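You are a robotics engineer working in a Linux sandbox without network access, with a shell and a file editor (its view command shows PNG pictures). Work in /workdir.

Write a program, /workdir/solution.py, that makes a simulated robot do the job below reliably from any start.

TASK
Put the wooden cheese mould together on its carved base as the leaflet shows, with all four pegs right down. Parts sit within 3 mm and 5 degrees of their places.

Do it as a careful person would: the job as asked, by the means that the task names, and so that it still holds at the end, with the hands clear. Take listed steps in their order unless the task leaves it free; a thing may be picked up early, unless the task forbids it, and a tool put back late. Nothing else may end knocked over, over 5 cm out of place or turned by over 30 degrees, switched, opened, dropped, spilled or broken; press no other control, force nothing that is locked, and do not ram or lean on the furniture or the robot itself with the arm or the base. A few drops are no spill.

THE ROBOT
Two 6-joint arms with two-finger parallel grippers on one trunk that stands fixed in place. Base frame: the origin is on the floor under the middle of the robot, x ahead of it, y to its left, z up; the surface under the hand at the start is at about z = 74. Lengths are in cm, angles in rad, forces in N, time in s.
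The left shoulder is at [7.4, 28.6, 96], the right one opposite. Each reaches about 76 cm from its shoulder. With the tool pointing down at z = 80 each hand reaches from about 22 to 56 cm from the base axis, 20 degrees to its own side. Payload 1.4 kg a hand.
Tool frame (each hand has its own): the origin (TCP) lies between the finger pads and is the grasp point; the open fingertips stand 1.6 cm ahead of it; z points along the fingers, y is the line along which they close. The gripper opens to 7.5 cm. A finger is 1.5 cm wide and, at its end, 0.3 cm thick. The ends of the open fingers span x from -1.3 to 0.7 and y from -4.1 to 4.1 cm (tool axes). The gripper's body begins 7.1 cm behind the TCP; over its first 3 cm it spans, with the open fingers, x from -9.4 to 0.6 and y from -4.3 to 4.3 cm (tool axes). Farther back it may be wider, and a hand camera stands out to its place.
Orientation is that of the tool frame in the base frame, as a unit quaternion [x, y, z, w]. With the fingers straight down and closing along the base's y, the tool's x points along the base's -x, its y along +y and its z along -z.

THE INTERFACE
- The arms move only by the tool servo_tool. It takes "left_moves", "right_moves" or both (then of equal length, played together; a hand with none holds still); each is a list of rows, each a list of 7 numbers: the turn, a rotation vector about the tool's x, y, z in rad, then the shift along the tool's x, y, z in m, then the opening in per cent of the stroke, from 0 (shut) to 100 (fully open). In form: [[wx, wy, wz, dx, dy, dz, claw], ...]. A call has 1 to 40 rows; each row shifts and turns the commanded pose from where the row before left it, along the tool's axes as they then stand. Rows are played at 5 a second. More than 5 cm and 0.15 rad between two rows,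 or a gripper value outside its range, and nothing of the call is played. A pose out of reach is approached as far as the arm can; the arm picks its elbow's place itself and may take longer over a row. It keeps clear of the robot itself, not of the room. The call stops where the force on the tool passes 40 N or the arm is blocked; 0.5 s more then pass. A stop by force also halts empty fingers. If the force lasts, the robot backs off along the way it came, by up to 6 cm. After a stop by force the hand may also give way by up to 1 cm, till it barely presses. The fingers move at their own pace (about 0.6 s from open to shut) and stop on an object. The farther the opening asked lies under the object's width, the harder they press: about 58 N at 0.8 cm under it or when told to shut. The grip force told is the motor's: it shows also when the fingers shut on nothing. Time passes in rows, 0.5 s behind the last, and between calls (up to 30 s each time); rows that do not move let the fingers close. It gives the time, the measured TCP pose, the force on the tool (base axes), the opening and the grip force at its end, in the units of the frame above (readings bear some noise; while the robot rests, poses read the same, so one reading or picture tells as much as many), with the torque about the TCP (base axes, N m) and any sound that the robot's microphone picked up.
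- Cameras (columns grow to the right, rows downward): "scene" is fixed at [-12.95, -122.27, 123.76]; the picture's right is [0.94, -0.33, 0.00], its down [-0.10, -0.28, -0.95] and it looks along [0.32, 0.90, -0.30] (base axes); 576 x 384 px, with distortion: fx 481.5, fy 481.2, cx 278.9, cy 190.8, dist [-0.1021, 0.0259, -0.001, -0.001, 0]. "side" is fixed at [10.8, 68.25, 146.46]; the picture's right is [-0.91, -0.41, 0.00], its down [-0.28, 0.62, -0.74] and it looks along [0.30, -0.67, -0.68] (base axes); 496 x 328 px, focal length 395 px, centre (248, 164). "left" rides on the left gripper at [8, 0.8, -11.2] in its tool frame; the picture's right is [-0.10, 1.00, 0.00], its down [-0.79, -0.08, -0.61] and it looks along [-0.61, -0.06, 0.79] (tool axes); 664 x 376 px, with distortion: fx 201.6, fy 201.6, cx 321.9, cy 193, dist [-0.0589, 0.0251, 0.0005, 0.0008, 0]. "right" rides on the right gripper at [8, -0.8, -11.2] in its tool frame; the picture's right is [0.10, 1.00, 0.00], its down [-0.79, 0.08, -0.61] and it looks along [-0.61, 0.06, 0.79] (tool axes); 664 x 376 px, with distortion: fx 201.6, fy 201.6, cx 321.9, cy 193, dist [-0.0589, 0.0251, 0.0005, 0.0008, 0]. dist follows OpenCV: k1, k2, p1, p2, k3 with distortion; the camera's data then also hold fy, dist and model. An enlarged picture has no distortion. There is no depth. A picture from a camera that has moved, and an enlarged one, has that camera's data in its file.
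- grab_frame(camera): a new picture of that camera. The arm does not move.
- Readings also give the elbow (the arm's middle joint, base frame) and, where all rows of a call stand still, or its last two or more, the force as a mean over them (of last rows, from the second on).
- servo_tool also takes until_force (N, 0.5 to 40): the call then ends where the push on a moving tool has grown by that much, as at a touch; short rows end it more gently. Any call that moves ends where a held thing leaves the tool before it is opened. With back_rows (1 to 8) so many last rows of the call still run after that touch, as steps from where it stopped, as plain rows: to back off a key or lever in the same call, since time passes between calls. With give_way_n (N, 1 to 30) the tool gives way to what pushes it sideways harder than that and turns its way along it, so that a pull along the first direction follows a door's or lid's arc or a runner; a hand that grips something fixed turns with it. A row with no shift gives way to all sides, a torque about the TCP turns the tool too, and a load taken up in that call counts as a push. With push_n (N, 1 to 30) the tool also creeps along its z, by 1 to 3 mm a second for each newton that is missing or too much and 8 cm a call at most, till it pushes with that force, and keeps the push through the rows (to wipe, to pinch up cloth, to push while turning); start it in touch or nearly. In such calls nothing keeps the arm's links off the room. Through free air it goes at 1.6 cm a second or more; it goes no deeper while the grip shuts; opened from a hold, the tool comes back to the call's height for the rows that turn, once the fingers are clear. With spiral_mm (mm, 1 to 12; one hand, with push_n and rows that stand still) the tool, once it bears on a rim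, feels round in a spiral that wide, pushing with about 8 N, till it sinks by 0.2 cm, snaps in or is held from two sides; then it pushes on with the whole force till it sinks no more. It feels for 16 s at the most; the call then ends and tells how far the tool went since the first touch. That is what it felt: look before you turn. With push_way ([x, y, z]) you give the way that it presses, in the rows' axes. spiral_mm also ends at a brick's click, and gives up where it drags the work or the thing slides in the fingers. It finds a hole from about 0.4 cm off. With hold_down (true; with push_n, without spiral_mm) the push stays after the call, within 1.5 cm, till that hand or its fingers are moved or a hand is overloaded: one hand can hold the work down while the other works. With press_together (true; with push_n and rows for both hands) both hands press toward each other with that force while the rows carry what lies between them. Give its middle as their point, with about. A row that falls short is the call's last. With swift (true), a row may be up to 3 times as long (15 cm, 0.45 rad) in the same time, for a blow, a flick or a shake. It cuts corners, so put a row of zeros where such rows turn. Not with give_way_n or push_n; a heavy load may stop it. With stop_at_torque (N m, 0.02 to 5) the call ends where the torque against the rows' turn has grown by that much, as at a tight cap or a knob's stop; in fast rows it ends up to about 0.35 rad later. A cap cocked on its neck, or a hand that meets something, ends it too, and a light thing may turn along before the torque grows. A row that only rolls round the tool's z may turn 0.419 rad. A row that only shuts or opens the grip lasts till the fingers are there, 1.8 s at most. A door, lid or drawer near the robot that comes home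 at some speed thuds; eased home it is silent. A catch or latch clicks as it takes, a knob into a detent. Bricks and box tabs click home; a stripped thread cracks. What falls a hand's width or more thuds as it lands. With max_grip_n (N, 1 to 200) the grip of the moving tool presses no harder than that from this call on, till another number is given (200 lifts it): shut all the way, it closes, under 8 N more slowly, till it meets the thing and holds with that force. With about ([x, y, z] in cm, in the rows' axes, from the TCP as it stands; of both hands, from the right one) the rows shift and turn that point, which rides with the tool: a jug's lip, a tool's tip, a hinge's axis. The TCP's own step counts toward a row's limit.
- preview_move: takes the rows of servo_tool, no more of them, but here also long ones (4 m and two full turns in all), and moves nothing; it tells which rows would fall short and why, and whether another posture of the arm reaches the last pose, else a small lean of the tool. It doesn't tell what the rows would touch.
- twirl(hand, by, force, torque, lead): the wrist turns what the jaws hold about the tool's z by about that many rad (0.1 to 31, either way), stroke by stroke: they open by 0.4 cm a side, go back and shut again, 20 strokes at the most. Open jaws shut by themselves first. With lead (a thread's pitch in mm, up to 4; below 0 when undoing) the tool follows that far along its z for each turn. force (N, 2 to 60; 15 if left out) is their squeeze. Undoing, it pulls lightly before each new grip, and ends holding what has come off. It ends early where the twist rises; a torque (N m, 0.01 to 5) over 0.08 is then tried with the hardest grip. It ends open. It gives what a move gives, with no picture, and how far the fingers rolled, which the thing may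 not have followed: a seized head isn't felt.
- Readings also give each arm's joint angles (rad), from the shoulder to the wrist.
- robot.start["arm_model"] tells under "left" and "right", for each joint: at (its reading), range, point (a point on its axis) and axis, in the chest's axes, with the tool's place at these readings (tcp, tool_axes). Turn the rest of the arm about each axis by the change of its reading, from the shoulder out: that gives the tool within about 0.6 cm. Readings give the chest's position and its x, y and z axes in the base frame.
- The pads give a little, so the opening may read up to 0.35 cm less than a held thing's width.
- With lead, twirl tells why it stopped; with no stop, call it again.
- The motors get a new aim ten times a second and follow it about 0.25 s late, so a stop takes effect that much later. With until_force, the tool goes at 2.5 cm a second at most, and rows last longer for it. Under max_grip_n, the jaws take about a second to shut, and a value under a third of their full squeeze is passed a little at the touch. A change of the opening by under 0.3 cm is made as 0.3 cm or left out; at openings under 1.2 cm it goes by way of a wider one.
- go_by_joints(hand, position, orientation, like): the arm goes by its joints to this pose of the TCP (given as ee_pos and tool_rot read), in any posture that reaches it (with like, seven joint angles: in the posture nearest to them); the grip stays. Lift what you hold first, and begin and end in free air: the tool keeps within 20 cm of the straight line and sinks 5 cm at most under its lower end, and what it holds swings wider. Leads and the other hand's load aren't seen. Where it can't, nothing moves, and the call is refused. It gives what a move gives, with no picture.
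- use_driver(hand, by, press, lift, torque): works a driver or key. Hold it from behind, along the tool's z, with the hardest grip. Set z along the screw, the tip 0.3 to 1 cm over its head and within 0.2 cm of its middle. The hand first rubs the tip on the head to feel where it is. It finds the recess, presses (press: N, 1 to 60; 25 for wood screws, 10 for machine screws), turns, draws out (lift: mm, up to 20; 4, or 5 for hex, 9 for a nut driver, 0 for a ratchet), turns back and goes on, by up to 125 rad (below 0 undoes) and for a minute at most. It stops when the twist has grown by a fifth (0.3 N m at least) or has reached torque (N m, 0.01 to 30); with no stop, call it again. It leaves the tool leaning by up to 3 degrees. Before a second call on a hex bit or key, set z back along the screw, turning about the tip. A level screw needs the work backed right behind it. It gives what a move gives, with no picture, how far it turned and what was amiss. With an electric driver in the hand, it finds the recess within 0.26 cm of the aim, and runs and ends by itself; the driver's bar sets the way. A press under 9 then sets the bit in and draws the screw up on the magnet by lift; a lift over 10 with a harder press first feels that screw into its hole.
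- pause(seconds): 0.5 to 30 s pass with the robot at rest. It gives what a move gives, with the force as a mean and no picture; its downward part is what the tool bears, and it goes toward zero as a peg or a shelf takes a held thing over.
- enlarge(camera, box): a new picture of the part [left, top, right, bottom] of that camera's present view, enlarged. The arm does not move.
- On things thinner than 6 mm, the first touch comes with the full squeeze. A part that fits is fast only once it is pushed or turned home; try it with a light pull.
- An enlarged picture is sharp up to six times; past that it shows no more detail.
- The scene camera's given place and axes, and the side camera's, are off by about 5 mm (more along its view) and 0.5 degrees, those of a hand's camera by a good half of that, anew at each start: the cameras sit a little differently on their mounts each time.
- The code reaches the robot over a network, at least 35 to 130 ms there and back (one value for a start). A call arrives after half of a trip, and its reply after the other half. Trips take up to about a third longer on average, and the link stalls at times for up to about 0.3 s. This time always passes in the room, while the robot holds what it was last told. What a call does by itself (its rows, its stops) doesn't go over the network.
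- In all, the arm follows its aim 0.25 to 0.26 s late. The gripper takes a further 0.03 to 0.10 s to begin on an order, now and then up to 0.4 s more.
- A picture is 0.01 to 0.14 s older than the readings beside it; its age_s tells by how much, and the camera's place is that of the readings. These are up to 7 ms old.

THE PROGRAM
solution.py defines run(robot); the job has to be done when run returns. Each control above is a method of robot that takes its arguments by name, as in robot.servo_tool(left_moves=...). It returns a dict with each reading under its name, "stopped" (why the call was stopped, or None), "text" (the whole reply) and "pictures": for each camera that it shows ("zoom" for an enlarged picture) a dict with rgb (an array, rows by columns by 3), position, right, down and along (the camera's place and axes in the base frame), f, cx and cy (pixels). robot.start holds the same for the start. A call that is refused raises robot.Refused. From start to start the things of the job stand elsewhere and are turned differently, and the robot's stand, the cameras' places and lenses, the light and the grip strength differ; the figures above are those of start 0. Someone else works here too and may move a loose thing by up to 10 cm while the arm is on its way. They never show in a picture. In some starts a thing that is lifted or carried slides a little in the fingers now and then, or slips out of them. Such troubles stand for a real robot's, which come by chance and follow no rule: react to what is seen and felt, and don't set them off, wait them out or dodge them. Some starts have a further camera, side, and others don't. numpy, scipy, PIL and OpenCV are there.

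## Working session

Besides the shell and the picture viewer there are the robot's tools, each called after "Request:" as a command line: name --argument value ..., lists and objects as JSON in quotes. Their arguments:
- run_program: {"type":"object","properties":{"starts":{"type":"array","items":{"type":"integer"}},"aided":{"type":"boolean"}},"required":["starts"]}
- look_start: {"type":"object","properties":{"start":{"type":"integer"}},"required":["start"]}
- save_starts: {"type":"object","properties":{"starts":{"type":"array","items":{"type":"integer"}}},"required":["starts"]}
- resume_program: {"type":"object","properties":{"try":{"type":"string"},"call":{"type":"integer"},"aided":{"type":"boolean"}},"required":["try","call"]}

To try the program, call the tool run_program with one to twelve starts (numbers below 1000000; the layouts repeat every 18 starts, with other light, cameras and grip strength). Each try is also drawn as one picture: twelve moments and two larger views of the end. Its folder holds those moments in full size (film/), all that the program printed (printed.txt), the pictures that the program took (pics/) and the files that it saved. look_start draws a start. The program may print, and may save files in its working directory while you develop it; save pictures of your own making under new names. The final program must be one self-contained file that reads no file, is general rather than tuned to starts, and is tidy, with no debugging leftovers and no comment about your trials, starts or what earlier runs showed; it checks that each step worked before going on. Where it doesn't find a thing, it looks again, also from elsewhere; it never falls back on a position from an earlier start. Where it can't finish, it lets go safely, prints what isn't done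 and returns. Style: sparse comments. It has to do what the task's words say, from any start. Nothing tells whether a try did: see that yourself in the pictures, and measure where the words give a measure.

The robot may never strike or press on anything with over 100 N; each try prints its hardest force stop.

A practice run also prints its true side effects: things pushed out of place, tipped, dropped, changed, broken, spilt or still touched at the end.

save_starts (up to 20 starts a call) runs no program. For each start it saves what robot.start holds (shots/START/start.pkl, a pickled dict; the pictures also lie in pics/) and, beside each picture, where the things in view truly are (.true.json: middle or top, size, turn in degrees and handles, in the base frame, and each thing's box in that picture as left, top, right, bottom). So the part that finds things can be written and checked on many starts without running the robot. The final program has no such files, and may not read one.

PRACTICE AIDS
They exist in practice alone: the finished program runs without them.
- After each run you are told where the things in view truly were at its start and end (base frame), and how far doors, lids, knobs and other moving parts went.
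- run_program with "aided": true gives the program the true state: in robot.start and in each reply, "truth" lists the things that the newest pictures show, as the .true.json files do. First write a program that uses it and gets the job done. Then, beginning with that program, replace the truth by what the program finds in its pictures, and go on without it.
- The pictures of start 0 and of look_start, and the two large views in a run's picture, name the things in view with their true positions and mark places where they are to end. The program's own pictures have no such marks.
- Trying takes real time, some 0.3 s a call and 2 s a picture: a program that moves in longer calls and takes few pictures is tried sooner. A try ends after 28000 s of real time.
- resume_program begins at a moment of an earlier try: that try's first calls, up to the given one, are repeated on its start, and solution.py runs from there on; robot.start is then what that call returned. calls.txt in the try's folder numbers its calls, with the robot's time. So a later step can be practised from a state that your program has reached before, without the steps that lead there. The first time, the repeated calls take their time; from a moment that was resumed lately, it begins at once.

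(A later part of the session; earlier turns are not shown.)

```bash
cd /workdir && ls && wc -l src/*.py exp/devlog.py && cat mk.sh && cat src/a_base.py src/b_shapes.py src/c_fit.py
```

```text
dev.py
ed.py
exp
kin0.py
lay.py
lay2.py
lg.sh
mk.sh
mont.py
mont2.py
pics
runs
shots
solution.py
src
src_034
start0
t1.py
t10.py
t11.py
t12.py
t13.py
t14.py
t15.py
t16.py
t17.py
t18.py
t2.py
t20.py
t21.py
t22.py
t23.py
t24.py
t25.py
t26.py
t3.py
t3b.py
t4.py
t5.py
t6.py
t7.py
t8.py
t9.py
t_ik.py
v
  113 src/a_base.py
  155 src/b_shapes.py
  250 src/c_fit.py
  195 src/d_arm.py
  160 src/e_world.py
  175 src/f_find.py
  146 src/g_plan.py
  429 src/h_job.py
    9 src/i_run.py
  130 exp/devlog.py
 1762 total
#!/bin/bash
cd /workdir; cat src/*.py "$@" > solution.py; python3 -c "import ast;ast.parse(open('solution.py').read())"
import contextlib
import copy
import functools
import itertools

import cv2
import numpy as np
from scipy.spatial import ConvexHull
from scipy.spatial.transform import Rotation as Rot

UP = np.array([0.0, 0.0, 1.0])
DEG = np.pi / 180


def pose(R=None, p=(0, 0, 0)):
    T = np.eye(4)
    if R is not None:
        T[:3, :3] = R
    T[:3, 3] = p
    return T


def inv(T):
    return pose(T[:3, :3].T, -T[:3, :3].T @ T[:3, 3])


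def rotm(v):
    return cv2.Rodrigues(np.asarray(v, float))[0]


def rotv(R):
    return Rot.from_matrix(R[:3, :3]).as_rotvec()


def shift(x=0.0, y=0.0, z=0.0):
    return pose(None, (x, y, z))


def turn(x=0.0, y=0.0, z=0.0):
    return pose(rotm((x, y, z)))


def flat(x, y, z, yaw):
    return pose(rotm((0, 0, yaw)), (x, y, z))


def yaw_of(T):
    return np.arctan2(T[1, 0], T[0, 0])


def apply(T, pts):
    return np.asarray(pts, float) @ T[:3, :3].T + T[:3, 3]


def wrap(a, period=2 * np.pi):
    return (a + period / 2) % period - period / 2


def between(A, B, t):
    return pose(A[:3, :3] @ rotm(rotv(inv(A) @ B) * t), A[:3, 3] + t * (B[:3, 3] - A[:3, 3]))


def offset(A, B):
    """Shift and turn from A to B, in world axes."""
    return np.r_[B[:3, 3] - A[:3, 3], rotv(B[:3, :3] @ A[:3, :3].T)]


def moved(T, d):
    return pose(rotm(d[3:]) @ T[:3, :3], T[:3, 3] + d[:3])


DOWN = turn(y=np.pi)

LOW = np.array([-2.58, -1.53, 0.035, -1.535, -1.535, -2.059])
HIGH = -LOW
HIGH[1:3] = 2.05, 3.05
UPPER, FORE, FORE_BEND = 26.4, np.hypot(24.5, 6.0), np.arctan2(6.0, 24.5)


def joints(side, T):
    """Azimuth, shoulder, elbow, wrist pitch, yaw and roll for tool poses; and the spare reach in cm."""
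    x, z = T[..., :3, 0], T[..., :3, 2]
    w = T[..., :3, 3] - 16.63 * z - 4.4 * x - (6.0, 30.0 * side, 96.0)
    az = np.arctan2(w[..., 1], w[..., 0])
    out = np.stack([np.cos(az), np.sin(az), 0 * az], -1)
    lean = np.arctan2((z * out).sum(-1), -z[..., 2])
    q5 = np.arcsin(np.clip(z[..., 1] * out[..., 0] - z[..., 0] * out[..., 1], -1, 1))
    fwd = np.cos(lean)[..., None] * out + np.sin(lean)[..., None] * UP
    q6 = np.arctan2((x * np.cross(z, fwd)).sum(-1), -(x * fwd).sum(-1))
    r = np.hypot(w[..., 0], w[..., 1]) - 2.0 - 7.4 * np.sin(lean)
    h = w[..., 2] + 7.4 * np.cos(lean)
    d = np.hypot(r, h)
    bend = np.arccos(np.clip((d * d - UPPER ** 2 - FORE ** 2) / (2 * UPPER * FORE), -1, 0.98))
    q2 = np.arctan2(r, h) - np.arctan2(FORE * np.sin(bend), UPPER + FORE * np.cos(bend))
    q3 = bend + FORE_BEND
    return np.stack([az, q2, q3, np.pi - lean - q2 - q3, q5, q6], -1), UPPER + FORE - d


def tool_pose(side, q):
    T = flat(6.0, 30.0 * side, 96.0, q[0]) @ shift(2.0) @ turn(y=q[1]) @ shift(z=UPPER) @ turn(y=q[2] - np.pi / 2)
    T = T @ shift(24.5, 0, 6.0) @ turn(y=q[3] - np.pi / 2) @ shift(z=-7.4) @ turn(x=q[4]) @ turn(z=q[5])
    return T @ shift(-4.4, 0, -16.63) @ DOWN


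def jacobian(side, q, point=(0, 0, 0)):
    at = tool_pose(side, q) @ shift(*point)
    return np.array([offset(at, tool_pose(side, q + d) @ shift(*point)) for d in np.eye(6) * 1e-3]).T * 1e3


def leeway(side, T):
    """How far tool poses lie inside the arm's reach, in about cm; below 0 they are out of it."""
    q, spare = joints(side, T)
    return np.minimum(spare, 20 * np.minimum(q - LOW, HIGH - q).min(-1))


# ---------------------------------------------------------------- shapes (cm)

TABLE_Z = 74.0
DECK, BASE_H = 1.4, 2.0
WALL_H, THICK = 6.0, 1.6
SEAT = 5.82
HOLE_X, TENON_TOP = 7.2, 4.1
PEG_LEN, PEG_SHAFT = 7.0, 5.2
BLOCK_SEATS = [shift(x, 0, 0.5) for x in (-6, -2, 2, 6)]

GREY, PALE, ORANGE, BROWN, BLACK = range(5)
TINT = np.array([[0.0, 0.0], [0.16, 0.42], [0.5, 0.6], [0.5, 0.28], [0.03, 0.03]])
SHADE = np.array([0.3, 0.0, 0.3, 1.1, 1.1])


class Solid:
    """A convex piece: its planes, and its edges with the two planes that meet in each."""

    def __init__(self, pts):
        self.pts = np.asarray(pts, float)
        hull = ConvexHull(self.pts)
        _, first, face = np.unique(hull.equations.round(4) + 0.0, axis=0, return_index=True, return_inverse=True)
        face = face.ravel()
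        self.planes = hull.equations[first]
        self.edges = np.array([[*np.delete(tri, k), face[i], face[j]]
                               for i, tri in enumerate(hull.simplices)
                               for k, j in enumerate(hull.neighbors[i]) if j > i and face[i] != face[j]])


class Shape:
    """Convex pieces, and marks on them: segments (from, to) that are dark to their left, or thin dark lines."""

    def __init__(self, colour, pieces, marks=(), lines=()):
        self.colour = colour
        self.solids = [Solid(p) for p in pieces]
        self.marks = np.array(marks, float).reshape(-1, 2, 3)
        self.lines = np.array(lines, float).reshape(-1, 2, 3)
        self.pts = np.vstack([s.pts for s in self.solids])
        self.middle = (self.pts.min(0) + self.pts.max(0)) / 2


def box(xs, ys, zs):
    return np.array([[x, y, z] for x in xs for y in ys for z in zs], float)


def ring(r, z, x=0.0, n=20):
    a = np.arange(n) * 2 * np.pi / n
    return np.c_[x + r * np.cos(a), r * np.sin(a), np.full(n, z)]


def loop(pts):
    return list(zip(pts, np.roll(pts, -1, axis=0)))


def base_shape():
    z = (DECK, BASE_H)
    pieces = [box((-11.5, 11.5), (-9, 9), (0, DECK)), box((-4.92, 4.92), (-4.92, 4.92), z)]
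    pieces += [box((-4.92, 4.92), (s * 6.72, s * 7.42), z) for s in (-1, 1)]
    petal = np.array([[0.34, 0, 0], [1.98, -0.6, 0], [3.95, 0, 0], [1.98, 0.6, 0]]) + BASE_H * UP
    star = [e for k in range(8) for e in loop(apply(turn(z=k * np.pi / 4), petal))]
    frame = loop(np.array([[1, 1, 0], [-1, 1, 0], [-1, -1, 0], [1, -1, 0]]) * 4.27 + BASE_H * UP)
    return Shape(ORANGE, pieces, star, frame)


def tenon_shape():
    pieces, holes = [box((-5, 5), (-0.8, 0.8), (0, WALL_H))], []
    for s in (-1, 1):
        pieces.append(np.vstack([box((s * 5, s * 8.6), (-0.8, 0.8), (1.9, TENON_TOP)), box((s * 9,), (-0.58, 0.58), (2.12, 3.88))]))
        holes += loop(ring(0.41, TENON_TOP, s * HOLE_X))
    return Shape(PALE, pieces, holes)


def slotted_shape():
    y, z = (-0.8, 0.8), (1.75, 4.25)
    pieces = [box((-8.6, 8.6), y, (0, z[0])), box((-8.6, 8.6), y, (z[1], WALL_H)), box((-4.92, 4.92), y, z)]
    return Shape(PALE, pieces + [box((s * 6.72, s * 8.6), y, z) for s in (-1, 1)])


def peg_shape():
    head = [ring(0.84, PEG_SHAFT)] + [ring(0.62 + 0.22 * np.cos(a), PEG_LEN - 0.22 + 0.22 * np.sin(a)) for a in np.arange(5) * np.pi / 8]
    return Shape(BROWN, [np.vstack([ring(0.2, 0), ring(0.35, 0.55), ring(0.35, PEG_SHAFT)]), np.vstack(head)])


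def block_shape():
    return Shape(PALE, [box((-8, 8), (-1.8, 1.8), (0, 3.2))], [e for T in BLOCK_SEATS for e in loop(ring(0.41, 3.2, T[0, 3]))])


# A finger in the tool frame: height behind the TCP, back edge, thickness.
FINGER = np.array([[-1.42, -0.44, 0.24], [-0.8, -1.06, 0.36], [0.8, -2.3, 0.61], [1.6, -2.81, 0.81], [3.2, -5.0, 1.46],
                   [4.7, -9.5, 1.95], [6.4, -9.5, 2.2]])


def finger_shape(side):
    cuts = [box((0.62, back), (0, side * thick), (-h,)) for h, back, thick in FINGER]
    return Shape(BLACK, [np.vstack(pair) for pair in zip(cuts, cuts[1:])])


BASE, TENON, SLOTTED, PEG, BLOCK = base_shape(), tenon_shape(), slotted_shape(), peg_shape(), block_shape()
FINGERS = {s: finger_shape(s) for s in (-1, 1)}
PALM = Shape(BLACK, [box((-9.5, 0.8), (-4.4, 4.4), (-9.2, -6.2)), box((-7.4, -1.4), (-3, 3), (-20, -9.2))])
STAND = Shape(BLACK, [box((-20, 16.4), (-41.5, 41.5), (79, 86))])
COLUMN = Shape(BLACK, [box((-6.3, 6.3), (-6.3, 6.3), (86, 106))])
NAMES = {BASE: 'base', TENON: 'tenon wall', SLOTTED: 'slotted wall', PEG: 'peg', BLOCK: 'peg block'}


class Thing:
    """A thing on the table or, with `on` and `seat` (a pose in that one's frame), on another thing."""

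    def __init__(self, shape, T, on=None, seat=None):
        self.shape, self.name, self.T, self.on, self.seat = shape, NAMES.get(shape), T, on, seat
        self.share, self.mends = np.nan, 0

    @property
    def middle(self):
        return apply(self.T, self.shape.middle)

    @property
    def pts(self):
        return apply(self.T, self.shape.pts)

    @property
    def stray(self):
        """Shift and turn from its seat."""
        T = inv(self.on.T @ self.seat) @ self.T
        return np.r_[T[:3, 3], rotv(T)]


def around(pts, margin):
    return (pts[:, None] + box((-margin, margin), (-margin, margin), (-margin / 2, margin / 2))).reshape(-1, 3)


def gripper_points(gap):
    h = np.array([-1.42, -0.4, 0.8, 2, 3.2, 4.7, 6.4])
    back, thick = np.interp(h, FINGER[:, 0], FINGER[:, 1]), np.interp(h, FINGER[:, 0], FINGER[:, 2])
    fingers = [np.c_[0.62 + (back - 0.62) * u, s * (gap / 2 + thick), -h] for u in (0, 0.5, 1) for s in (-1, 1)]
    return np.vstack(fingers + [box((-9.5, -4.4, 0.8), (-4.4, 0, 4.4), (-6.2,)), box((7.3, 10), (-2, 0, 2), (-10.6, -12.5))])


def distance(pts, things):
    """The least distance from each set of points to the things' bounding boxes."""
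    least = np.full(pts.shape[:-2], 99.0)
    for t in things:
        local = apply(inv(t.T), pts)
        d = np.maximum(t.shape.pts.min(0) - local, local - t.shape.pts.max(0))
        least = np.minimum(least, (np.linalg.norm(np.maximum(d, 0), axis=-1) + np.minimum(d.max(-1), 0)).min(-1))
    return least


def clearance(tools, gap, things):
    return distance(gripper_points(gap) @ tools[..., :3, :3].swapaxes(-1, -2) + tools[..., None, :3, 3], things)


ROBOT = [Thing(STAND, np.eye(4)), Thing(COLUMN, shift(6, 30)), Thing(COLUMN, shift(6, -30))]


# ---------------------------------------------------------------- fitting shapes to pictures

class View:
    """An undistorted picture with its camera."""

    def __init__(self, pic):
        R = np.array([pic['right'], pic['down'], pic['along']], float).T
        u, _, vt = np.linalg.svd(R)
        self.C = pose(u @ vt, pic['position'])
        self.f, self.c = float(pic['f']), np.array([pic['cx'], pic['cy']], float)
        rgb = np.ascontiguousarray(pic['rgb'][..., :3])
        self.size = np.array(rgb.shape[1::-1])
        self.K = np.array([[self.f, 0, self.c[0]], [0, pic.get('fy', self.f), self.c[1]], [0, 0, 1]])
        self.dist = np.array(pic.get('dist', np.zeros(5)), float)
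        if self.dist.any():
            ideal = np.array([[self.f, 0, self.c[0]], [0, self.f, self.c[1]], [0, 0, 1]])
            maps = cv2.initUndistortRectifyMap(self.K, self.dist, None, ideal, tuple(map(int, self.size)), cv2.CV_32FC1)
            rgb = cv2.remap(rgb, *maps, cv2.INTER_LINEAR, borderMode=cv2.BORDER_REPLICATE)
        self.rgb = rgb
        self.soft = cv2.GaussianBlur(rgb.astype(np.float32), (0, 0), 0.8)

    def project(self, X):
        return X[..., :2] / np.maximum(X[..., 2:], 0.5) * self.f + self.c

    def rays(self, uv):
        return np.concatenate([(uv - self.c) / self.f, np.ones(uv.shape[:-1] + (1,))], axis=-1)

    def inside(self, uv, margin=0):
        return ((uv > margin) & (uv < self.size - 1 - margin)).all(axis=-1)


def sample(image, uv):
    return cv2.remap(image, uv.astype(np.float32), None, cv2.INTER_LINEAR, borderMode=cv2.BORDER_REPLICATE)


class Item:
    """A shape in a fit. Its pose is in the world, or in the camera if it rides along.
    slack (shift, turn; in its own axes, about pivot) is how far the fit may move it."""

    def __init__(self, shape, T, slack=0.0, rides=False, used=True, pivot=(0, 0, 0)):
        self.shape, self.T, self.rides, self.used = shape, T.copy(), rides, used
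        self.slack = np.maximum(np.ones(6) * slack, 1e-4)
        self.pivot = shift(*pivot)
        self.seen = self.found = 0

    @property
    def share(self):
        return self.found / max(self.seen, 1)


def seen_from(C, items):
    return [item.T if item.rides else inv(C) @ item.T for item in items]


def tint(rgb):
    v = np.log(rgb + 6.0)
    return np.stack([v[..., 0] - v[..., 1], v[..., 1] - v[..., 2]], axis=-1)


def cast(rays, items, poses, grow=0.0):
    """Depth, item number and face normal of what each ray from the camera meets first."""
    depth, who, normal = np.full(len(rays), 1e3), np.full(len(rays), -1), np.zeros((len(rays), 3))
    unit = rays / np.linalg.norm(rays, axis=1, keepdims=True)
    for k, (item, T) in enumerate(zip(items, poses)):
        for solid in item.shape.solids:
            pts = apply(T, solid.pts)
            mid = pts.mean(0)
            reach = np.linalg.norm(pts - mid, axis=1).max() + 2 * grow
            near = np.flatnonzero(mid @ mid - np.maximum(unit @ mid, 0) ** 2 < reach ** 2)
            if not len(near):
                continue
            n = solid.planes[:, :3] @ T[:3, :3].T
            slope = rays[near] @ n.T
            slope[np.abs(slope) < 1e-9] = 1e-9
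            t = (n @ T[:3, 3] - solid.planes[:, 3] + grow) / slope
            entries = np.where(slope < 0, t, -1e9)
            enter, leave = entries.max(1), np.where(slope > 0, t, 1e9).min(1)
            hit = (enter < leave) & (enter > 0.5) & (enter < depth[near])
            i = near[hit]
            depth[i], who[i], normal[i] = enter[hit], k, n[entries.argmax(1)[hit]]
    return depth, who, normal


EDGE, MARK, LINE = range(3)


def segments(shape, eye):
    """The shape's segments that can show from eye (in its frame), and their kinds."""
    segs, kinds = [], []
    for solid in shape.solids:
        front = solid.planes[:, :3] @ eye + solid.planes[:, 3] > 0
        a, b = solid.edges[:, 2], solid.edges[:, 3]
        sharp = (solid.planes[a, :3] * solid.planes[b, :3]).sum(1) < 0.88
        segs.append(solid.pts[solid.edges[(front[a] != front[b]) | (front[a] & sharp), :2]])
        kinds += [EDGE] * len(segs[-1])
    for flat_segs, kind in ((shape.marks, MARK), (shape.lines, LINE)):
        segs.append(flat_segs[flat_segs[:, 0, 2] < eye[2] - 1])
        kinds += [kind] * len(segs[-1])
    return np.vstack(segs), np.array(kinds)


def outline(view, items, poses, pitch=6.0):
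    """Points along the visible edges: place in their item, item, pixel, normal, kind, step in tint, weight."""
    parts = []
    for k, (item, T) in enumerate(zip(items, poses)):
        if not item.used:
            continue
        segs, kinds = segments(item.shape, inv(T)[:3, 3])
        ends = apply(T, segs)
        span = np.diff(view.project(ends), axis=1)[:, 0]
        length = np.linalg.norm(span, axis=1)
        count = np.where((ends[..., 2].min(1) > 1) & (length > 0.5), np.minimum(np.ceil(length / pitch), 150), 0).astype(int)
        i = np.repeat(np.arange(len(segs)), count)
        t = (np.arange(len(i)) - np.repeat(np.cumsum(count) - count, count) + 0.5) / count[i]
        X = segs[i, 0] + t[:, None] * (segs[i, 1] - segs[i, 0])
        n = span[i, ::-1] * (1, -1) / length[i, None]
        parts.append((X, np.full(len(i), k), apply(T, X), n, kinds[i], np.minimum(length[i] / count[i] / pitch, 1)))
    X, own, Xc, n, kind, weight = map(np.concatenate, zip(*parts))
    uv = view.project(Xc)
    keep = view.inside(uv, 4)
    X, own, Xc, n, kind, weight, uv = (v[keep] for v in (X, own, Xc, n, kind, weight, uv))
    rays = view.rays(np.vstack([uv, uv - 1.5 * n, uv + 1.5 * n]))
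    depth, who, normal = (v.reshape(3, len(uv), *v.shape[1:]) for v in cast(rays, items, poses))
    colour = np.array([item.shape.colour for item in items] + [GREY])[who]
    gap = ((rays.reshape(3, -1, 3)[2] * depth[2, :, None] - rays.reshape(3, -1, 3)[1] * depth[1, :, None]) * normal[1]).sum(1)
    smooth = ((normal[1] * normal[2]).sum(1) > 0.88) & (np.abs(gap) < 0.2) & (colour[1] == colour[2])
    keep = (depth[0] > Xc[:, 2] - 0.12) & ((who[1] == own) | (who[2] == own)) & ((kind != EDGE) | ~smooth)
    gripper = [k for k, item in enumerate(items) if item.shape.colour == BLACK]
    if gripper:
        hidden = cast(rays[:len(uv)], [items[k] for k in gripper], [poses[k] for k in gripper], 0.15)[0] < Xc[:, 2]
        keep &= ~hidden | np.isin(own, gripper)
    step = TINT[colour[2]] - TINT[colour[1]]
    dark = SHADE[colour[2]] - SHADE[colour[1]]
    return tuple(v[keep] for v in (X, own, uv, n, kind, step, dark, weight))


def suits(rise, change, kind, step, dark):
    """How well (0 to 1) steps in brightness and tint suit each point of an outline."""
    size = np.linalg.norm(step, axis=1)[:, None]
    match = (change[..., 0] * step[:, :1] + change[..., 1] * step[:, 1:]) / np.maximum(size, 0.1) ** 2
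    suit = np.where(size > 0.1, np.clip((match - 0.12) / 0.35, 0, 1), np.clip(5 * np.abs(rise) - 0.1, 0, 0.5))
    suit = np.maximum(suit, np.clip((-rise * dark[:, None] - 0.06) / 0.3, 0, 0.8) * ((match > -0.6) | (np.abs(dark) > 0.5)[:, None]))
    return np.where((kind == MARK)[:, None], np.clip((-rise - 0.03) / 0.12, 0, 1), suit)


def scan(view, items, poses, chosen, moves, reach):
    """How well the chosen items' edges lie within reach (pixels) of the picture's after each move (camera frame)."""
    X, own, _, n, kind, step, dark, weight = outline(view, items, poses, 9.0)
    keep = np.isin(own, chosen) & (kind != LINE)
    if keep.sum() < 6:
        return np.zeros(len(moves))
    X, own, n, kind, step, dark, weight = (v[keep] for v in (X, own, n, kind, step, dark, weight))
    Xc = np.einsum('nij,nj->ni', np.array(poses)[own], np.c_[X, np.ones(len(X))])
    uv = view.project((Xc @ moves[:, :3].reshape(-1, 4).T).reshape(len(X), -1, 3).astype(np.float32))
    shade = cv2.GaussianBlur(np.dstack([np.log(view.soft.mean(2) + 12), tint(view.soft)]), (0, 0), reach / 2.5)
    change = sample(shade, uv + reach * n[:, None]) - sample(shade, uv - reach * n[:, None])
    suit = np.where(view.inside(uv), suits(0.7 * change[..., 0], 0.6 * change[..., 1:], kind, step, dark), 0.3)
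    return weight @ suit / weight.sum()


def grid(*ranges):
    """Small moves (shift, turn) on a grid; each range is (axis, extent, step)."""
    axes = [np.zeros(1)] * 6
    for axis, extent, step in ranges:
        axes[axis] = np.arange(-(n := round(extent / step)), n + 1) * step
    v = np.stack(np.meshgrid(*axes), -1).reshape(-1, 6)
    moves = np.tile(np.eye(4), (len(v), 1, 1))
    moves[:, :3, :3], moves[:, :3, 3] = Rot.from_rotvec(v[:, 3:]).as_matrix(), v[:, :3]
    return moves


def edge_candidates(view, uv, n, kind, step, dark, window):
    """Offsets along each normal at which the picture has an edge, and how well each suits (0 to 1)."""
    s = np.arange(-window - 4, window + 5)
    line = uv[:, None] + s[None, :, None] * n[:, None]
    along = n[:, None, ::-1] * (1, -1)
    rgb = sum(sample(view.soft, line + k * along) for k in (-1.5, 0, 1.5)) / 3
    lum = np.log(rgb.mean(2) + 12)
    slope = np.linalg.norm(rgb[:, 4:-2] - rgb[:, 2:-4], axis=2)
    trough = (lum[:, :-6] + lum[:, 6:]) / 2 - lum[:, 3:-3]
    peaks = np.where((kind == LINE)[:, None], trough, slope)
    a, b, c = peaks[:, :-2], peaks[:, 1:-1], peaks[:, 2:]
    offset = s[4:-4] + np.clip(0.5 * (a - c) / np.minimum(a - 2 * b + c, -1e-6), -0.5, 0.5)
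    hue = tint(rgb)
    suit = suits(lum[:, 6:-2] - lum[:, 2:-6], hue[:, 7:-1] - hue[:, 1:-7], kind, step, dark)
    thin = np.minimum(lum[:, 1:-7], lum[:, 7:-1]) - lum[:, 4:-4]
    suit = np.where((kind == LINE)[:, None], np.clip((thin - 0.02) / 0.08, 0, 1), suit)
    strongest = cv2.dilate(b.astype(np.float32), np.ones((1, 7), np.uint8))
    suit = suit * ((b > a) & (b >= c)) * (b / np.maximum(strongest, 1e-6)) ** 2 * view.inside(line[:, 4:-4], 1)
    best = np.argsort(-suit, axis=1)[:, :6]
    return np.take_along_axis(offset, best, 1), np.take_along_axis(suit, best, 1)


def twist(v):
    return pose(rotm(v[3:]), v[:3])


def fit(view, C, items, slack, pivot, windows=(24, 12, 6, 4)):
    """Moves the camera C (by about slack, in the axes of the pose pivot) and the items till their edges
    lie on the picture's. Gives the camera's pose."""
    sigma = np.concatenate([np.maximum(np.ones(6) * slack, 1e-4)] + [item.slack for item in items])
    x = np.zeros(len(sigma))
    rides = np.array([item.rides for item in items])
    eye = inv(C) @ pivot

    def frames():
        world = eye @ twist(x[:6])
        own = [(np.eye(4) if item.rides else world @ inv(pivot)) @ item.T @ item.pivot @ twist(x[6 * k + 6:6 * k + 12])
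               for k, item in enumerate(items)]
        return world, own, [F @ inv(item.pivot) for F, item in zip(own, items)]

    own, weight, good = np.zeros(0, int), np.zeros(0), np.zeros(0)
    for window in windows:
        X, own, uv, n, kind, step, dark, weight = outline(view, items, frames()[2])
        good = np.zeros(len(X))
        if len(X) < 8:
            break
        offset, suit = edge_candidates(view, uv, n, kind, step, dark, window)
        goal = (uv * n).sum(1)[:, None] + offset
        for width in np.geomspace(window / 2.5, max(window / 8, 0.8), 6):
            world, pivots, poses = frames()
            P = np.array(poses)[own]
            Xc = np.einsum('nij,nj->ni', P[:, :3, :3], X) + P[:, :3, 3]
            miss = goal - (view.project(Xc) * n).sum(1)[:, None]
            w = suit * np.exp(-0.5 * (miss / width) ** 2)
            total = w.sum(1)
            r = (w * miss).sum(1) / (total + 1e-9)
            w = weight * total / (total + 0.15) * np.maximum(suit.max(1), 0.2) / (2.0 * width) ** 2
            grad = np.c_[n, -(n * Xc[:, :2]).sum(1) / Xc[:, 2]] * view.f / Xc[:, 2:]
            J = np.zeros((len(X), len(x)))
            for k, (F, rows) in enumerate([(world, ~rides[own])] + [(F, own == k) for k, F in enumerate(pivots)]):
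                lever = np.cross(Xc[rows] - F[:3, 3], grad[rows])
                J[rows, 6 * k:6 * k + 6] = np.c_[grad[rows] @ F[:3, :3], lever @ F[:3, :3]]
            H = (J.T * w) @ J + np.diag(sigma ** -2.0)
            x += np.linalg.solve(H, J.T @ (w * r) - x / sigma ** 2)
            good = (suit * (np.abs(miss) < 1.6)).max(1) > 0.15
        weight = weight * np.where((kind == EDGE) & ~step.any(1), 0.3, 1)
    for k, item in enumerate(items):
        item.T = item.T @ item.pivot @ twist(x[6 * k + 6:6 * k + 12]) @ inv(item.pivot)
        item.seen, item.found = weight[own == k].sum(), (weight * good)[own == k].sum()
    return pivot @ inv(eye @ twist(x[:6]))


def gripper_items(mount, gap, used=False):
    """The gripper as its own camera sees it; mount is the camera's pose in the tool."""
    T = inv(mount)
    return [Item(FINGERS[s], T @ shift(y=s * gap / 2), rides=True, used=used) for s in (-1, 1)] + [
        Item(PALM, T, rides=True, used=False)]
```

```bash
cd /workdir && cat src/d_arm.py src/e_world.py
```

```text
# ---------------------------------------------------------------- one arm

class Trouble(Exception):
    """A step did not go as it should."""


# Per joint: how far the command must lead before it moves, and how much a small step scatters.
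FRICTION = np.array([0.7, 1.8, 1.15, 0.8, 0.8, 0.85]) * DEG
SCATTER = np.array([0.12, 0.25, 0.3, 0.1, 0.07, 0.3]) * DEG
STIFFNESS = np.array([80, 80, 80, 10, 10, 10]) * 100.0
# How far a fit may move a held thing in the fingers.
LOOSE, FIRM = (0.15, 0.05, 0.2, 0.008, 0.04, 0.008), 0.0
ON_TIP, ON_EDGE = (0.15, 0.05, 0.01, 0.008, 0.05, 0), (0.25, 0.06, 0.01, 0.012, 0.002, 0.015)
MOVING = np.array([[k >> j & 1 for j in range(6)] for k in range(1, 64)], float)


class Arm:
    """Poses given to it are true ones; `error` (in axes that swing with the arm) leads there from the readings."""

    def __init__(self, robot, name):
        self.robot, self.name, self.side = robot, name, 1 if name == 'left' else -1
        self.take(robot.start)
        self.command = self.read
        self.lens = View(robot.start['pictures'][name])
        self.mount, self.calibrated = inv(self.read) @ self.lens.C, False
        self.error = np.zeros(6)
        self.claw = 100.0
        self.stick = FRICTION * [[1, 1.1, 1, 0.9, 0.9, 0.9], [1, 0.9, 1, 0.9, 1, 1]]
        self.held = self.grip = self.seat = None
        self.slack = FIRM

    def take(self, reply):
        signs = (-self.side, 1, 1, 1, self.side, self.side)
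        q = (np.delete(reply[self.name + '_joint angles'], 2) - (0, 0, 0, 0, np.pi / 2, 0)) * signs
        T = pose(Rot.from_quat(reply[self.name + '_tool_rot']).as_matrix(), reply[self.name + '_ee_pos'])
        weight = np.repeat((0.07, 0.5), 3)
        J = jacobian(self.side, q) * weight[:, None]
        self.q = q + np.linalg.solve(J.T @ J + np.eye(6), J.T @ (offset(tool_pose(self.side, q), T) * weight))
        self.read, self.gap = tool_pose(self.side, self.q), reply[self.name + '_finger_gap']

    def swing(self, T):
        return np.kron(np.eye(2), rotm((0, 0, np.arctan2(T[1, 3] - 30 * self.side, T[0, 3] - 6))))

    @property
    def T(self):
        return moved(self.read, self.swing(self.read) @ self.error)

    @property
    def camera(self):
        return self.T @ self.mount

    @property
    def load(self):
        """The held thing's pose."""
        return self.T @ self.grip

    def correct(self, T):
        self.error = self.swing(self.read).T @ offset(self.read, T)

    def angles(self, T):
        """The joint readings at which the tool truly is at T."""
        return joints(self.side, moved(T, -self.swing(T) @ self.error))[0]

    def play(self, qs):
        rows, poses, last = [], [], self.command
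        for q in qs:
            goal = tool_pose(self.side, np.clip(q, LOW + (0, 0, FORE_BEND, 0, 0, 0), HIGH))
            if goal[0, 3] < 32:
                tries = goal + np.arange(0, 12, 0.1)[:, None, None] * (shift(1) - np.eye(4))
                goal = tries[np.argmax(clearance(tries, max(self.gap, 0.075 * self.claw), ROBOT) > 0.25)]
            d = offset(last, goal)
            n = int(max(np.linalg.norm(d[:3]) / 4.8, np.linalg.norm(d[3:]) / 0.145)) + 1
            for T in [between(last, goal, k / n) for k in range(1, n + 1)]:
                step = inv(last) @ T
                rows.append([*map(float, rotv(step)), *map(float, step[:3, 3] / 100), float(self.claw)])
                poses.append(last := T)
        for i in range(0, len(rows), 40):
            reply = self.robot.servo_tool(**{self.name + '_moves': rows[i:i + 40]})
            self.take(reply)
            self.command = self.read if reply['stopped'] else poses[i:i + 40][-1]
            if self.held and not self.claw and self.gap < (0.3 if self.held.shape is BASE else 0.9):
                part, self.held = self.held, None
                raise Trouble(f'a {part.name} slipped out of the {self.name} hand')
            if reply['stopped']:
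                raise Trouble(reply['stopped'])
            if 'out of reach' in reply['text']:
                self.rejoin()
                raise Trouble(f'the {self.name} arm fell short')

    def rejoin(self):
        """Sets the command to where the arm stands, after rows that were cut short."""
        self.command = self.read
        with contextlib.suppress(self.robot.Refused):
            self.take(self.robot.go_by_joints(hand=self.name, position=self.read[:3, 3].tolist(),
                                              orientation=Rot.from_matrix(self.read[:3, :3]).as_quat().tolist()))

    def follow(self, qs, strain=0.0):
        """Plays joint angles, each ahead by the friction that holds its joint back."""
        qs = np.array(qs)
        lead, leads = np.zeros(6), []
        for step in np.diff(qs, axis=0, prepend=[self.q]):
            lead = np.clip(lead + 2.5 * step, -0.75 * self.stick[0], 0.75 * self.stick[1])
            leads.append(lead)
        qs = qs + strain
        self.play([*(qs + leads), *[qs[-1] + lead] * 2, qs[-1]])

    def stretch(self, A, B, pace, swing=False):
        """Poses from A to B, eased in and out: on a straight line, or by the joints."""
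        qa, qb = joints(self.side, np.array([A, B]))[0]
        size = max(np.linalg.norm(B[:3, 3] - A[:3, 3]) / pace, np.abs(qb - qa).max() / 0.11 if swing else 0,
                   np.linalg.norm(rotv(inv(A) @ B)) / 0.11)
        t = np.arange(1, (n := int(1.25 * size) + 1) + 1) / n
        t = 0.5 * t + 0.25 * (1 - np.cos(np.pi * t))
        return [tool_pose(self.side, qa + s * (qb - qa)) if swing else between(A, B, s) for s in t]

    def slide(self, *goals, pace=1.5, force=np.zeros(3)):
        """Moves on straight lines, allowing for a force that the held thing's foot has to exert."""
        poses = [self.T, *goals]
        strain = force @ jacobian(self.side, self.q, self.grip[:3, 3])[:3] / STIFFNESS if self.held else 0.0
        self.follow([self.angles(T) for A, B in zip(poses, poses[1:]) for T in self.stretch(A, B, pace)], strain)

    def settle(self, goal, point=(0, 0, 0), tol=(0.15, 0.15, 0.2, 0.02, 0.02, 0.02), axes=np.eye(4), above=0.0, tries=8,
               free=True):
        """Nudges the joints over their friction till the tool's `point` is within tol (along axes) of goal's,
        or that far above it on the arc along which the shoulder alone lowers it."""
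        tol = np.asarray(tol, float)
        for left in range(tries, -1, -1):
            J = jacobian(self.side, self.q, point)
            miss = offset(self.T @ shift(*point), goal @ shift(*point))
            scale = np.kron(np.eye(2), axes[:3, :3].T) / tol[:, None]
            if above:
                scale = scale @ (np.eye(6) - np.outer(J[:, 1] / J[2, 1] - np.eye(6)[2], np.eye(6)[2]))
                miss += above * J[:, 1] / J[2, 1]
            miss, J = scale @ miss, scale @ J
            if np.abs(miss).max() < 1 or not left:
                return np.abs(miss).max() < 1
            A = J * MOVING[:, None]
            dq = np.linalg.solve(A.swapaxes(1, 2) @ A + np.diag(0.002 / SCATTER ** 2), (miss @ A)[..., None])[..., 0]
            cost = ((dq @ J.T - miss) ** 2).sum(1) + 0.3 * ((A * (SCATTER + 0.25 * np.abs(dq))[:, None]) ** 2).sum((1, 2))
            self.nudge(dq[np.argmin(cost + 0.1 * MOVING.sum(1))], free)

    def nudge(self, dq, learn):
        q, way, moving = self.q, (dq > 0).astype(int), np.abs(dq) > 0.02 * DEG
        stick = self.stick[way, range(6)]
        if np.abs(dq).max() < 0.5 * DEG:
            self.play([q + moving * (1.5 * np.sign(dq) * stick + 1.6 * dq), q + dq])
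        else:
            self.play([q + moving * (np.sign(dq) * stick + 0.8 * dq)] * 3 + [q + 0.8 * dq])
        got = (self.q - q) * np.sign(dq)
        lack = np.where(got < np.minimum(0.05 * DEG, 0.4 * np.abs(dq)), 0.1 * FRICTION, 0.5 * (np.abs(dq) - got))
        stick = stick + learn * moving * np.clip(lack, -0.15 * FRICTION, 0.15 * FRICTION)
        self.stick[way, range(6)] = np.clip(stick, 0.4 * FRICTION, 1.8 * FRICTION)

    def sink(self, depth):
        """Lowers the hand by the shoulder alone; friction holds the other joints where they are."""
        q, way = self.q, np.eye(6)[1]
        dq = -depth / jacobian(self.side, q)[2, 1]
        lead = np.sign(dq) * self.stick[int(dq > 0), 1]
        self.play([q + way * (lead + s * dq) for s in (0, 0.3, 0.6, 0.9, 0.9)] + [q + way * dq])

    def rise(self, height):
        top = self.T[2, 3] + height
        for more in (0.4, 0.9, 1.5, 2.2):
            if top - self.T[2, 3] > 0.3:
                self.sink(self.T[2, 3] - top - more)

    def press(self, goal, newtons):
        """Eases the command to where the tool, held at goal, bears down so hard with the held thing's foot."""
        q, force = self.angles(goal), -newtons * UP
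        J = jacobian(self.side, q, self.grip[:3, 3])
        way = np.linalg.solve(J, np.r_[-UP, 0, 0, 0])
        end = q + force @ J[:3] / STIFFNESS + np.clip(way, -0.6 * self.stick[0], 0.6 * self.stick[1])
        start = joints(self.side, self.command)[0]
        self.play([start + s * (end - start) for s in (0.25, 0.5, 0.75, 1, 1)])

    def relax(self):
        start = joints(self.side, self.command)[0]
        self.play([start + s * (self.q - start) for s in (0.4, 0.8, 1)])

    def set_claw(self, width):
        self.claw = float(np.clip(width / 7.5 * 100, 0, 100))
        self.play([self.q] * 4)

    def picture(self, pts=None):
        """A picture from the hand's camera; enlarged round pts (world) if given."""
        if pts is None:
            return View(self.robot.grab_frame(camera=self.name)['pictures'][self.name])
        X = apply(inv(self.camera), pts)
        X[:, 2] = np.maximum(X[:, 2], np.maximum(0.5 * np.hypot(X[:, 0], X[:, 1]), 1))
        uv = cv2.projectPoints(X, np.zeros(3), np.zeros(3), self.lens.K, self.lens.dist)[0][:, 0]
        lo, hi = np.clip(uv.min(0), 0, self.lens.size - 60), np.clip(uv.max(0), 60, self.lens.size)
        frame = [int(v) for v in (*lo, *np.maximum(hi, lo + 40))]
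        return View(self.robot.enlarge(camera=self.name, box=frame)['pictures']['zoom'])


# ---------------------------------------------------------------- keeping track of things

# Shifts and turns in a thing's own axes: its play in a seat, the same when it may have ridden up,
# and how much of a measured offset it keeps.
PLAY = {TENON: (0.4, 0.08, 0.1, 0.015, 0.012, 0.012), SLOTTED: (0.15, 0.4, 0.05, 0.02, 0.006, 0.03),
        PEG: (0.06, 0.06, 0.4, 0.02, 0.02, 0)}
ASKEW = {TENON: (0.4, 0.06, 0.25, 0.015, 0.04, 0.012), SLOTTED: (0.08, 0.4, 0.2, 0.03, 0.03, 0.03),
         PEG: (0.2, 0.06, 0.4, 0.03, 0.03, 0)}
KEEPS = {TENON: (1, 0.5, 0.3, 0.3, 0.3, 0.5), SLOTTED: (0.5, 1, 0.3, 0.3, 0.3, 1), PEG: (0.5, 0.5, 1, 0.5, 0.5, 0)}
STRAYS = {TENON: grid((0, 2.5, 0.1), (2, 0.6, 0.3)), SLOTTED: grid((1, 2.5, 0.1), (5, 0.1, 0.025)), PEG: grid((2, 3.5, 0.15))}
SLIPS = grid((0, 1.2, 0.2), (2, 2.2, 0.2), (4, 0.45, 0.025))


class Bench:
    """`things` are those whose places are known; `lost` holds the others as families: a thing and what sits on it."""

    def __init__(self, robot):
        self.arms = [Arm(robot, 'left'), Arm(robot, 'right')]
        self.base, self.block = Thing(BASE, np.eye(4)), Thing(BLOCK, np.eye(4))
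        pegs = [Thing(PEG, seat, self.block, seat) for seat in BLOCK_SEATS]
        self.things = []
        self.lost = [[self.base], [self.block, *pegs]] + [[Thing(shape, np.eye(4))] for shape in (TENON, SLOTTED) * 2]

    def all(self, shape, on=...):
        return [t for t in self.things if t.shape is shape and on in (..., t.on)]

    def family(self, root):
        return [t for t in self.things if root in (t, t.on)]

    def vacant(self, root, seat):
        return all(np.linalg.norm((t.seat - seat)[:2, 3]) > 2 for t in sum(self.lost, self.things) if t.on is root)

    def scene(self, arm, anchor, play):
        """Items for a fit, those of self.things first."""
        items = []
        for t in self.things:
            if t is arm.held:
                items.append(Item(t.shape, inv(arm.mount) @ arm.grip, arm.slack, rides=True, pivot=inv(arm.grip)[:3, 3]))
            elif t.on is anchor:
                items.append(Item(t.shape, anchor.T @ t.seat @ twist(t.stray * KEEPS[t.shape]), play[t.shape]))
            else:
                items.append(Item(t.shape, t.T, used=t is anchor))
        return items + gripper_items(arm.mount, arm.gap) + [Item(STAND, np.eye(4), used=False)]

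    def guesses(self, arm, view, anchor, doubt):
        """Camera poses from which the anchor would look as in the picture, likeliest first."""
        C, items = arm.camera, self.scene(arm, anchor, PLAY)
        step = 0.1 + 0.1 * doubt
        moves = grid((0, doubt, step), (1, doubt, step), (2, 0.3 * doubt, 0.6), (5, 0.05 * doubt, step / 9))
        middle = shift(*anchor.middle)
        reach = np.clip(0.9 * step * view.f / np.linalg.norm(C[:3, 3] - anchor.middle), 2.5, 10)
        chosen = [k for k, item in enumerate(items) if item.used and not item.rides]
        score = scan(view, items, seen_from(C, items), chosen, inv(C) @ middle @ moves @ inv(middle) @ C, reach)
        score -= 0.02 * (moves[:, :2, 3] ** 2).sum(1) / doubt ** 2
        for _ in range(3):
            best = moves[score.argmax()]
            yield middle @ inv(best) @ inv(middle) @ C
            score[np.linalg.norm(moves[:, :2, 3] - best[:2, 3], axis=1) < 0.6] -= 1

    def match(self, arm, view, C, anchor, doubt, play=PLAY):
        """Fits the anchor, what sits on it and what the hand holds; gives the share of edges found, camera and items."""
        items = self.scene(arm, anchor, play)
        slack = (*[0.3 + 0.35 * doubt] * 2, 0.1 + 0.3 * doubt, *[0.005 + 0.01 * doubt] * 2, 0.03)
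        windows = (max(12, int(view.f / 25)), max(10, int(view.f / 45)), 6, 4)[doubt < 2.5:]
        C = fit(view, C, items, slack, shift(*(C @ inv(arm.mount))[:3, 3]), windows)
        poses, before, jumped = seen_from(C, items), [copy.copy(item) for item in items], []
        for k, (t, item) in enumerate(zip(self.things, items)):
            if item.used and t is not anchor and item.share < 0.9 and (arm.slack == LOOSE or not item.rides):
                moves = item.pivot @ (SLIPS if item.rides else STRAYS[t.shape]) @ inv(item.pivot)
                score = scan(view, items, poses, [k], poses[k] @ moves @ inv(poses[k]), max(3, view.f / 150))
                score -= 0.015 * np.linalg.norm(moves[:, :3, 3], axis=1)
                if score.max() > score[len(score) // 2] + 0.03:
                    item.T = item.T @ moves[score.argmax()]
                    jumped.append(k)
        if jumped:
            C = fit(view, C, items, slack, shift(*(C @ inv(arm.mount))[:3, 3]), windows[-3:])
            for k in jumped:
                if items[k].share < before[k].share + 0.06:
                    items[k] = before[k]
        fixed = [item for item in items if item.used and not item.rides]
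        return sum(item.found for item in fixed) / (sum(item.seen for item in fixed) + 5), C, items

    def close_up(self, arm, anchor, doubt, region=None):
        region = np.vstack([t.pts for t in self.family(anchor)]) if region is None else region
        if arm.held and np.linalg.norm(arm.T[:3, 3] - anchor.middle) < 22:
            region = np.vstack([region, apply(arm.load, arm.held.shape.pts)])
        return arm.picture(around(region, 0.8 + 0.8 * doubt))

    def look(self, arm, view, anchor, doubt=0.6, least=0.6, play=PLAY):
        """Measures the anchor, what sits on it and what the hand holds; tells whether the anchor was found.
        A difference along the table moves the things; one in height or tilt is the arm's."""
        fits = []
        for C in self.guesses(arm, view, anchor, doubt):
            fits.append(self.match(arm, view, C, anchor, doubt, play))
            if fits[-1][0] > 0.85:
                break
        share, C, items = max(fits, key=lambda f: f[0])
        own = items[self.things.index(anchor)]
        if max(share, own.found / (own.seen + 10) - 0.05) < least:
            return False
        tool = C @ inv(arm.mount)
        along = flat(*arm.T[:2, 3], 0, -offset(arm.T, tool)[5]) @ shift(*-tool[:2, 3])
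        arm.correct(along @ tool)
        for t, item in zip(self.things, items):
            if item.used:
                t.share = item.share if item.seen > 6 else np.nan
                if t is arm.held:
                    arm.grip = arm.mount @ item.T if t.share > 0.6 else arm.grip
                    t.T = arm.load
                else:
                    t.T = along @ (item.T if t.share > 0.6 else t.T)
        return True

    def see(self, arm, anchor, doubt=0.6, region=None):
        """Looks, and looks again more widely where the anchor or the held thing is not as expected."""
        view = self.close_up(arm, anchor, doubt, region)
        if not self.look(arm, view, anchor, doubt, 0.72):
            view = self.close_up(arm, anchor, doubt + 2)
            if not self.look(arm, view, anchor, doubt + 2, 0.68):
                raise Trouble(f'the {anchor.name} is not where it was')
        if arm.held and arm.held.share < 0.65:
            arm.slack, view = LOOSE, self.close_up(arm, anchor, 1.5)
            self.look(arm, view, anchor)
            if arm.held.share < 0.45:
                raise Trouble(f'the {arm.held.name} has shifted in the {arm.name} hand')
        return view

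    def calibrate(self, arm):
        """Finds where the fingers truly are in their camera's view."""
        view = arm.picture(apply(arm.T, box((-4, 1.5), (-5.2, 5.2), (-2, 2.5))))
        fingers = [Item(FINGERS[s], shift(y=s * arm.gap / 2)) for s in (-1, 1)]
        moves = grid((0, 0.8, 0.1), (1, 0.8, 0.1), (2, 0.9, 0.3))
        mount = arm.mount @ inv(moves[scan(view, fingers, seen_from(arm.mount, fingers), [0, 1], moves, 6).argmax()])
        mount = fit(view, mount, fingers, (0.3, 0.3, 0.3, 0.003, 0.003, 0.003), mount, (12, 8, 6, 4))
        if min(f.share for f in fingers) > 0.5:
            arm.mount, arm.calibrated = mount, True

    def travel(self, arm, goal):
        """Up, over and down to the goal, above everything on the table."""
        body = np.vstack([gripper_points(arm.gap)] + ([apply(arm.grip, arm.held.shape.pts)] if arm.held else []))
        floor = max([81.5] + [t.pts[:, 2].max() for t in sum(self.lost, self.things) if t is not arm.held]) + 2.8

        def raised(T):
            pts = apply(T, body)
            return shift(z=max(0, (np.interp(pts[:, 0], (18, 22), (max(floor, 88), floor)) - pts[:, 2]).max())) @ T

        A, B = raised(arm.T), raised(goal)
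        path = arm.stretch(arm.T, A, 2) + [raised(T) for T in arm.stretch(A, B, 4, True)] + arm.stretch(B, goal, 2)
        arm.follow([arm.angles(T) for T in path])

    def park(self, arm):
        goal = flat(24, 44 * arm.side, 97, 0.6 * arm.side) @ DOWN
        if np.linalg.norm(arm.T[:3, 3] - goal[:3, 3]) > 4:
            self.travel(arm, goal)

    def go(self, arm, goal):
        self.park(self.arms[arm.side > 0])
        self.travel(arm, goal)
```

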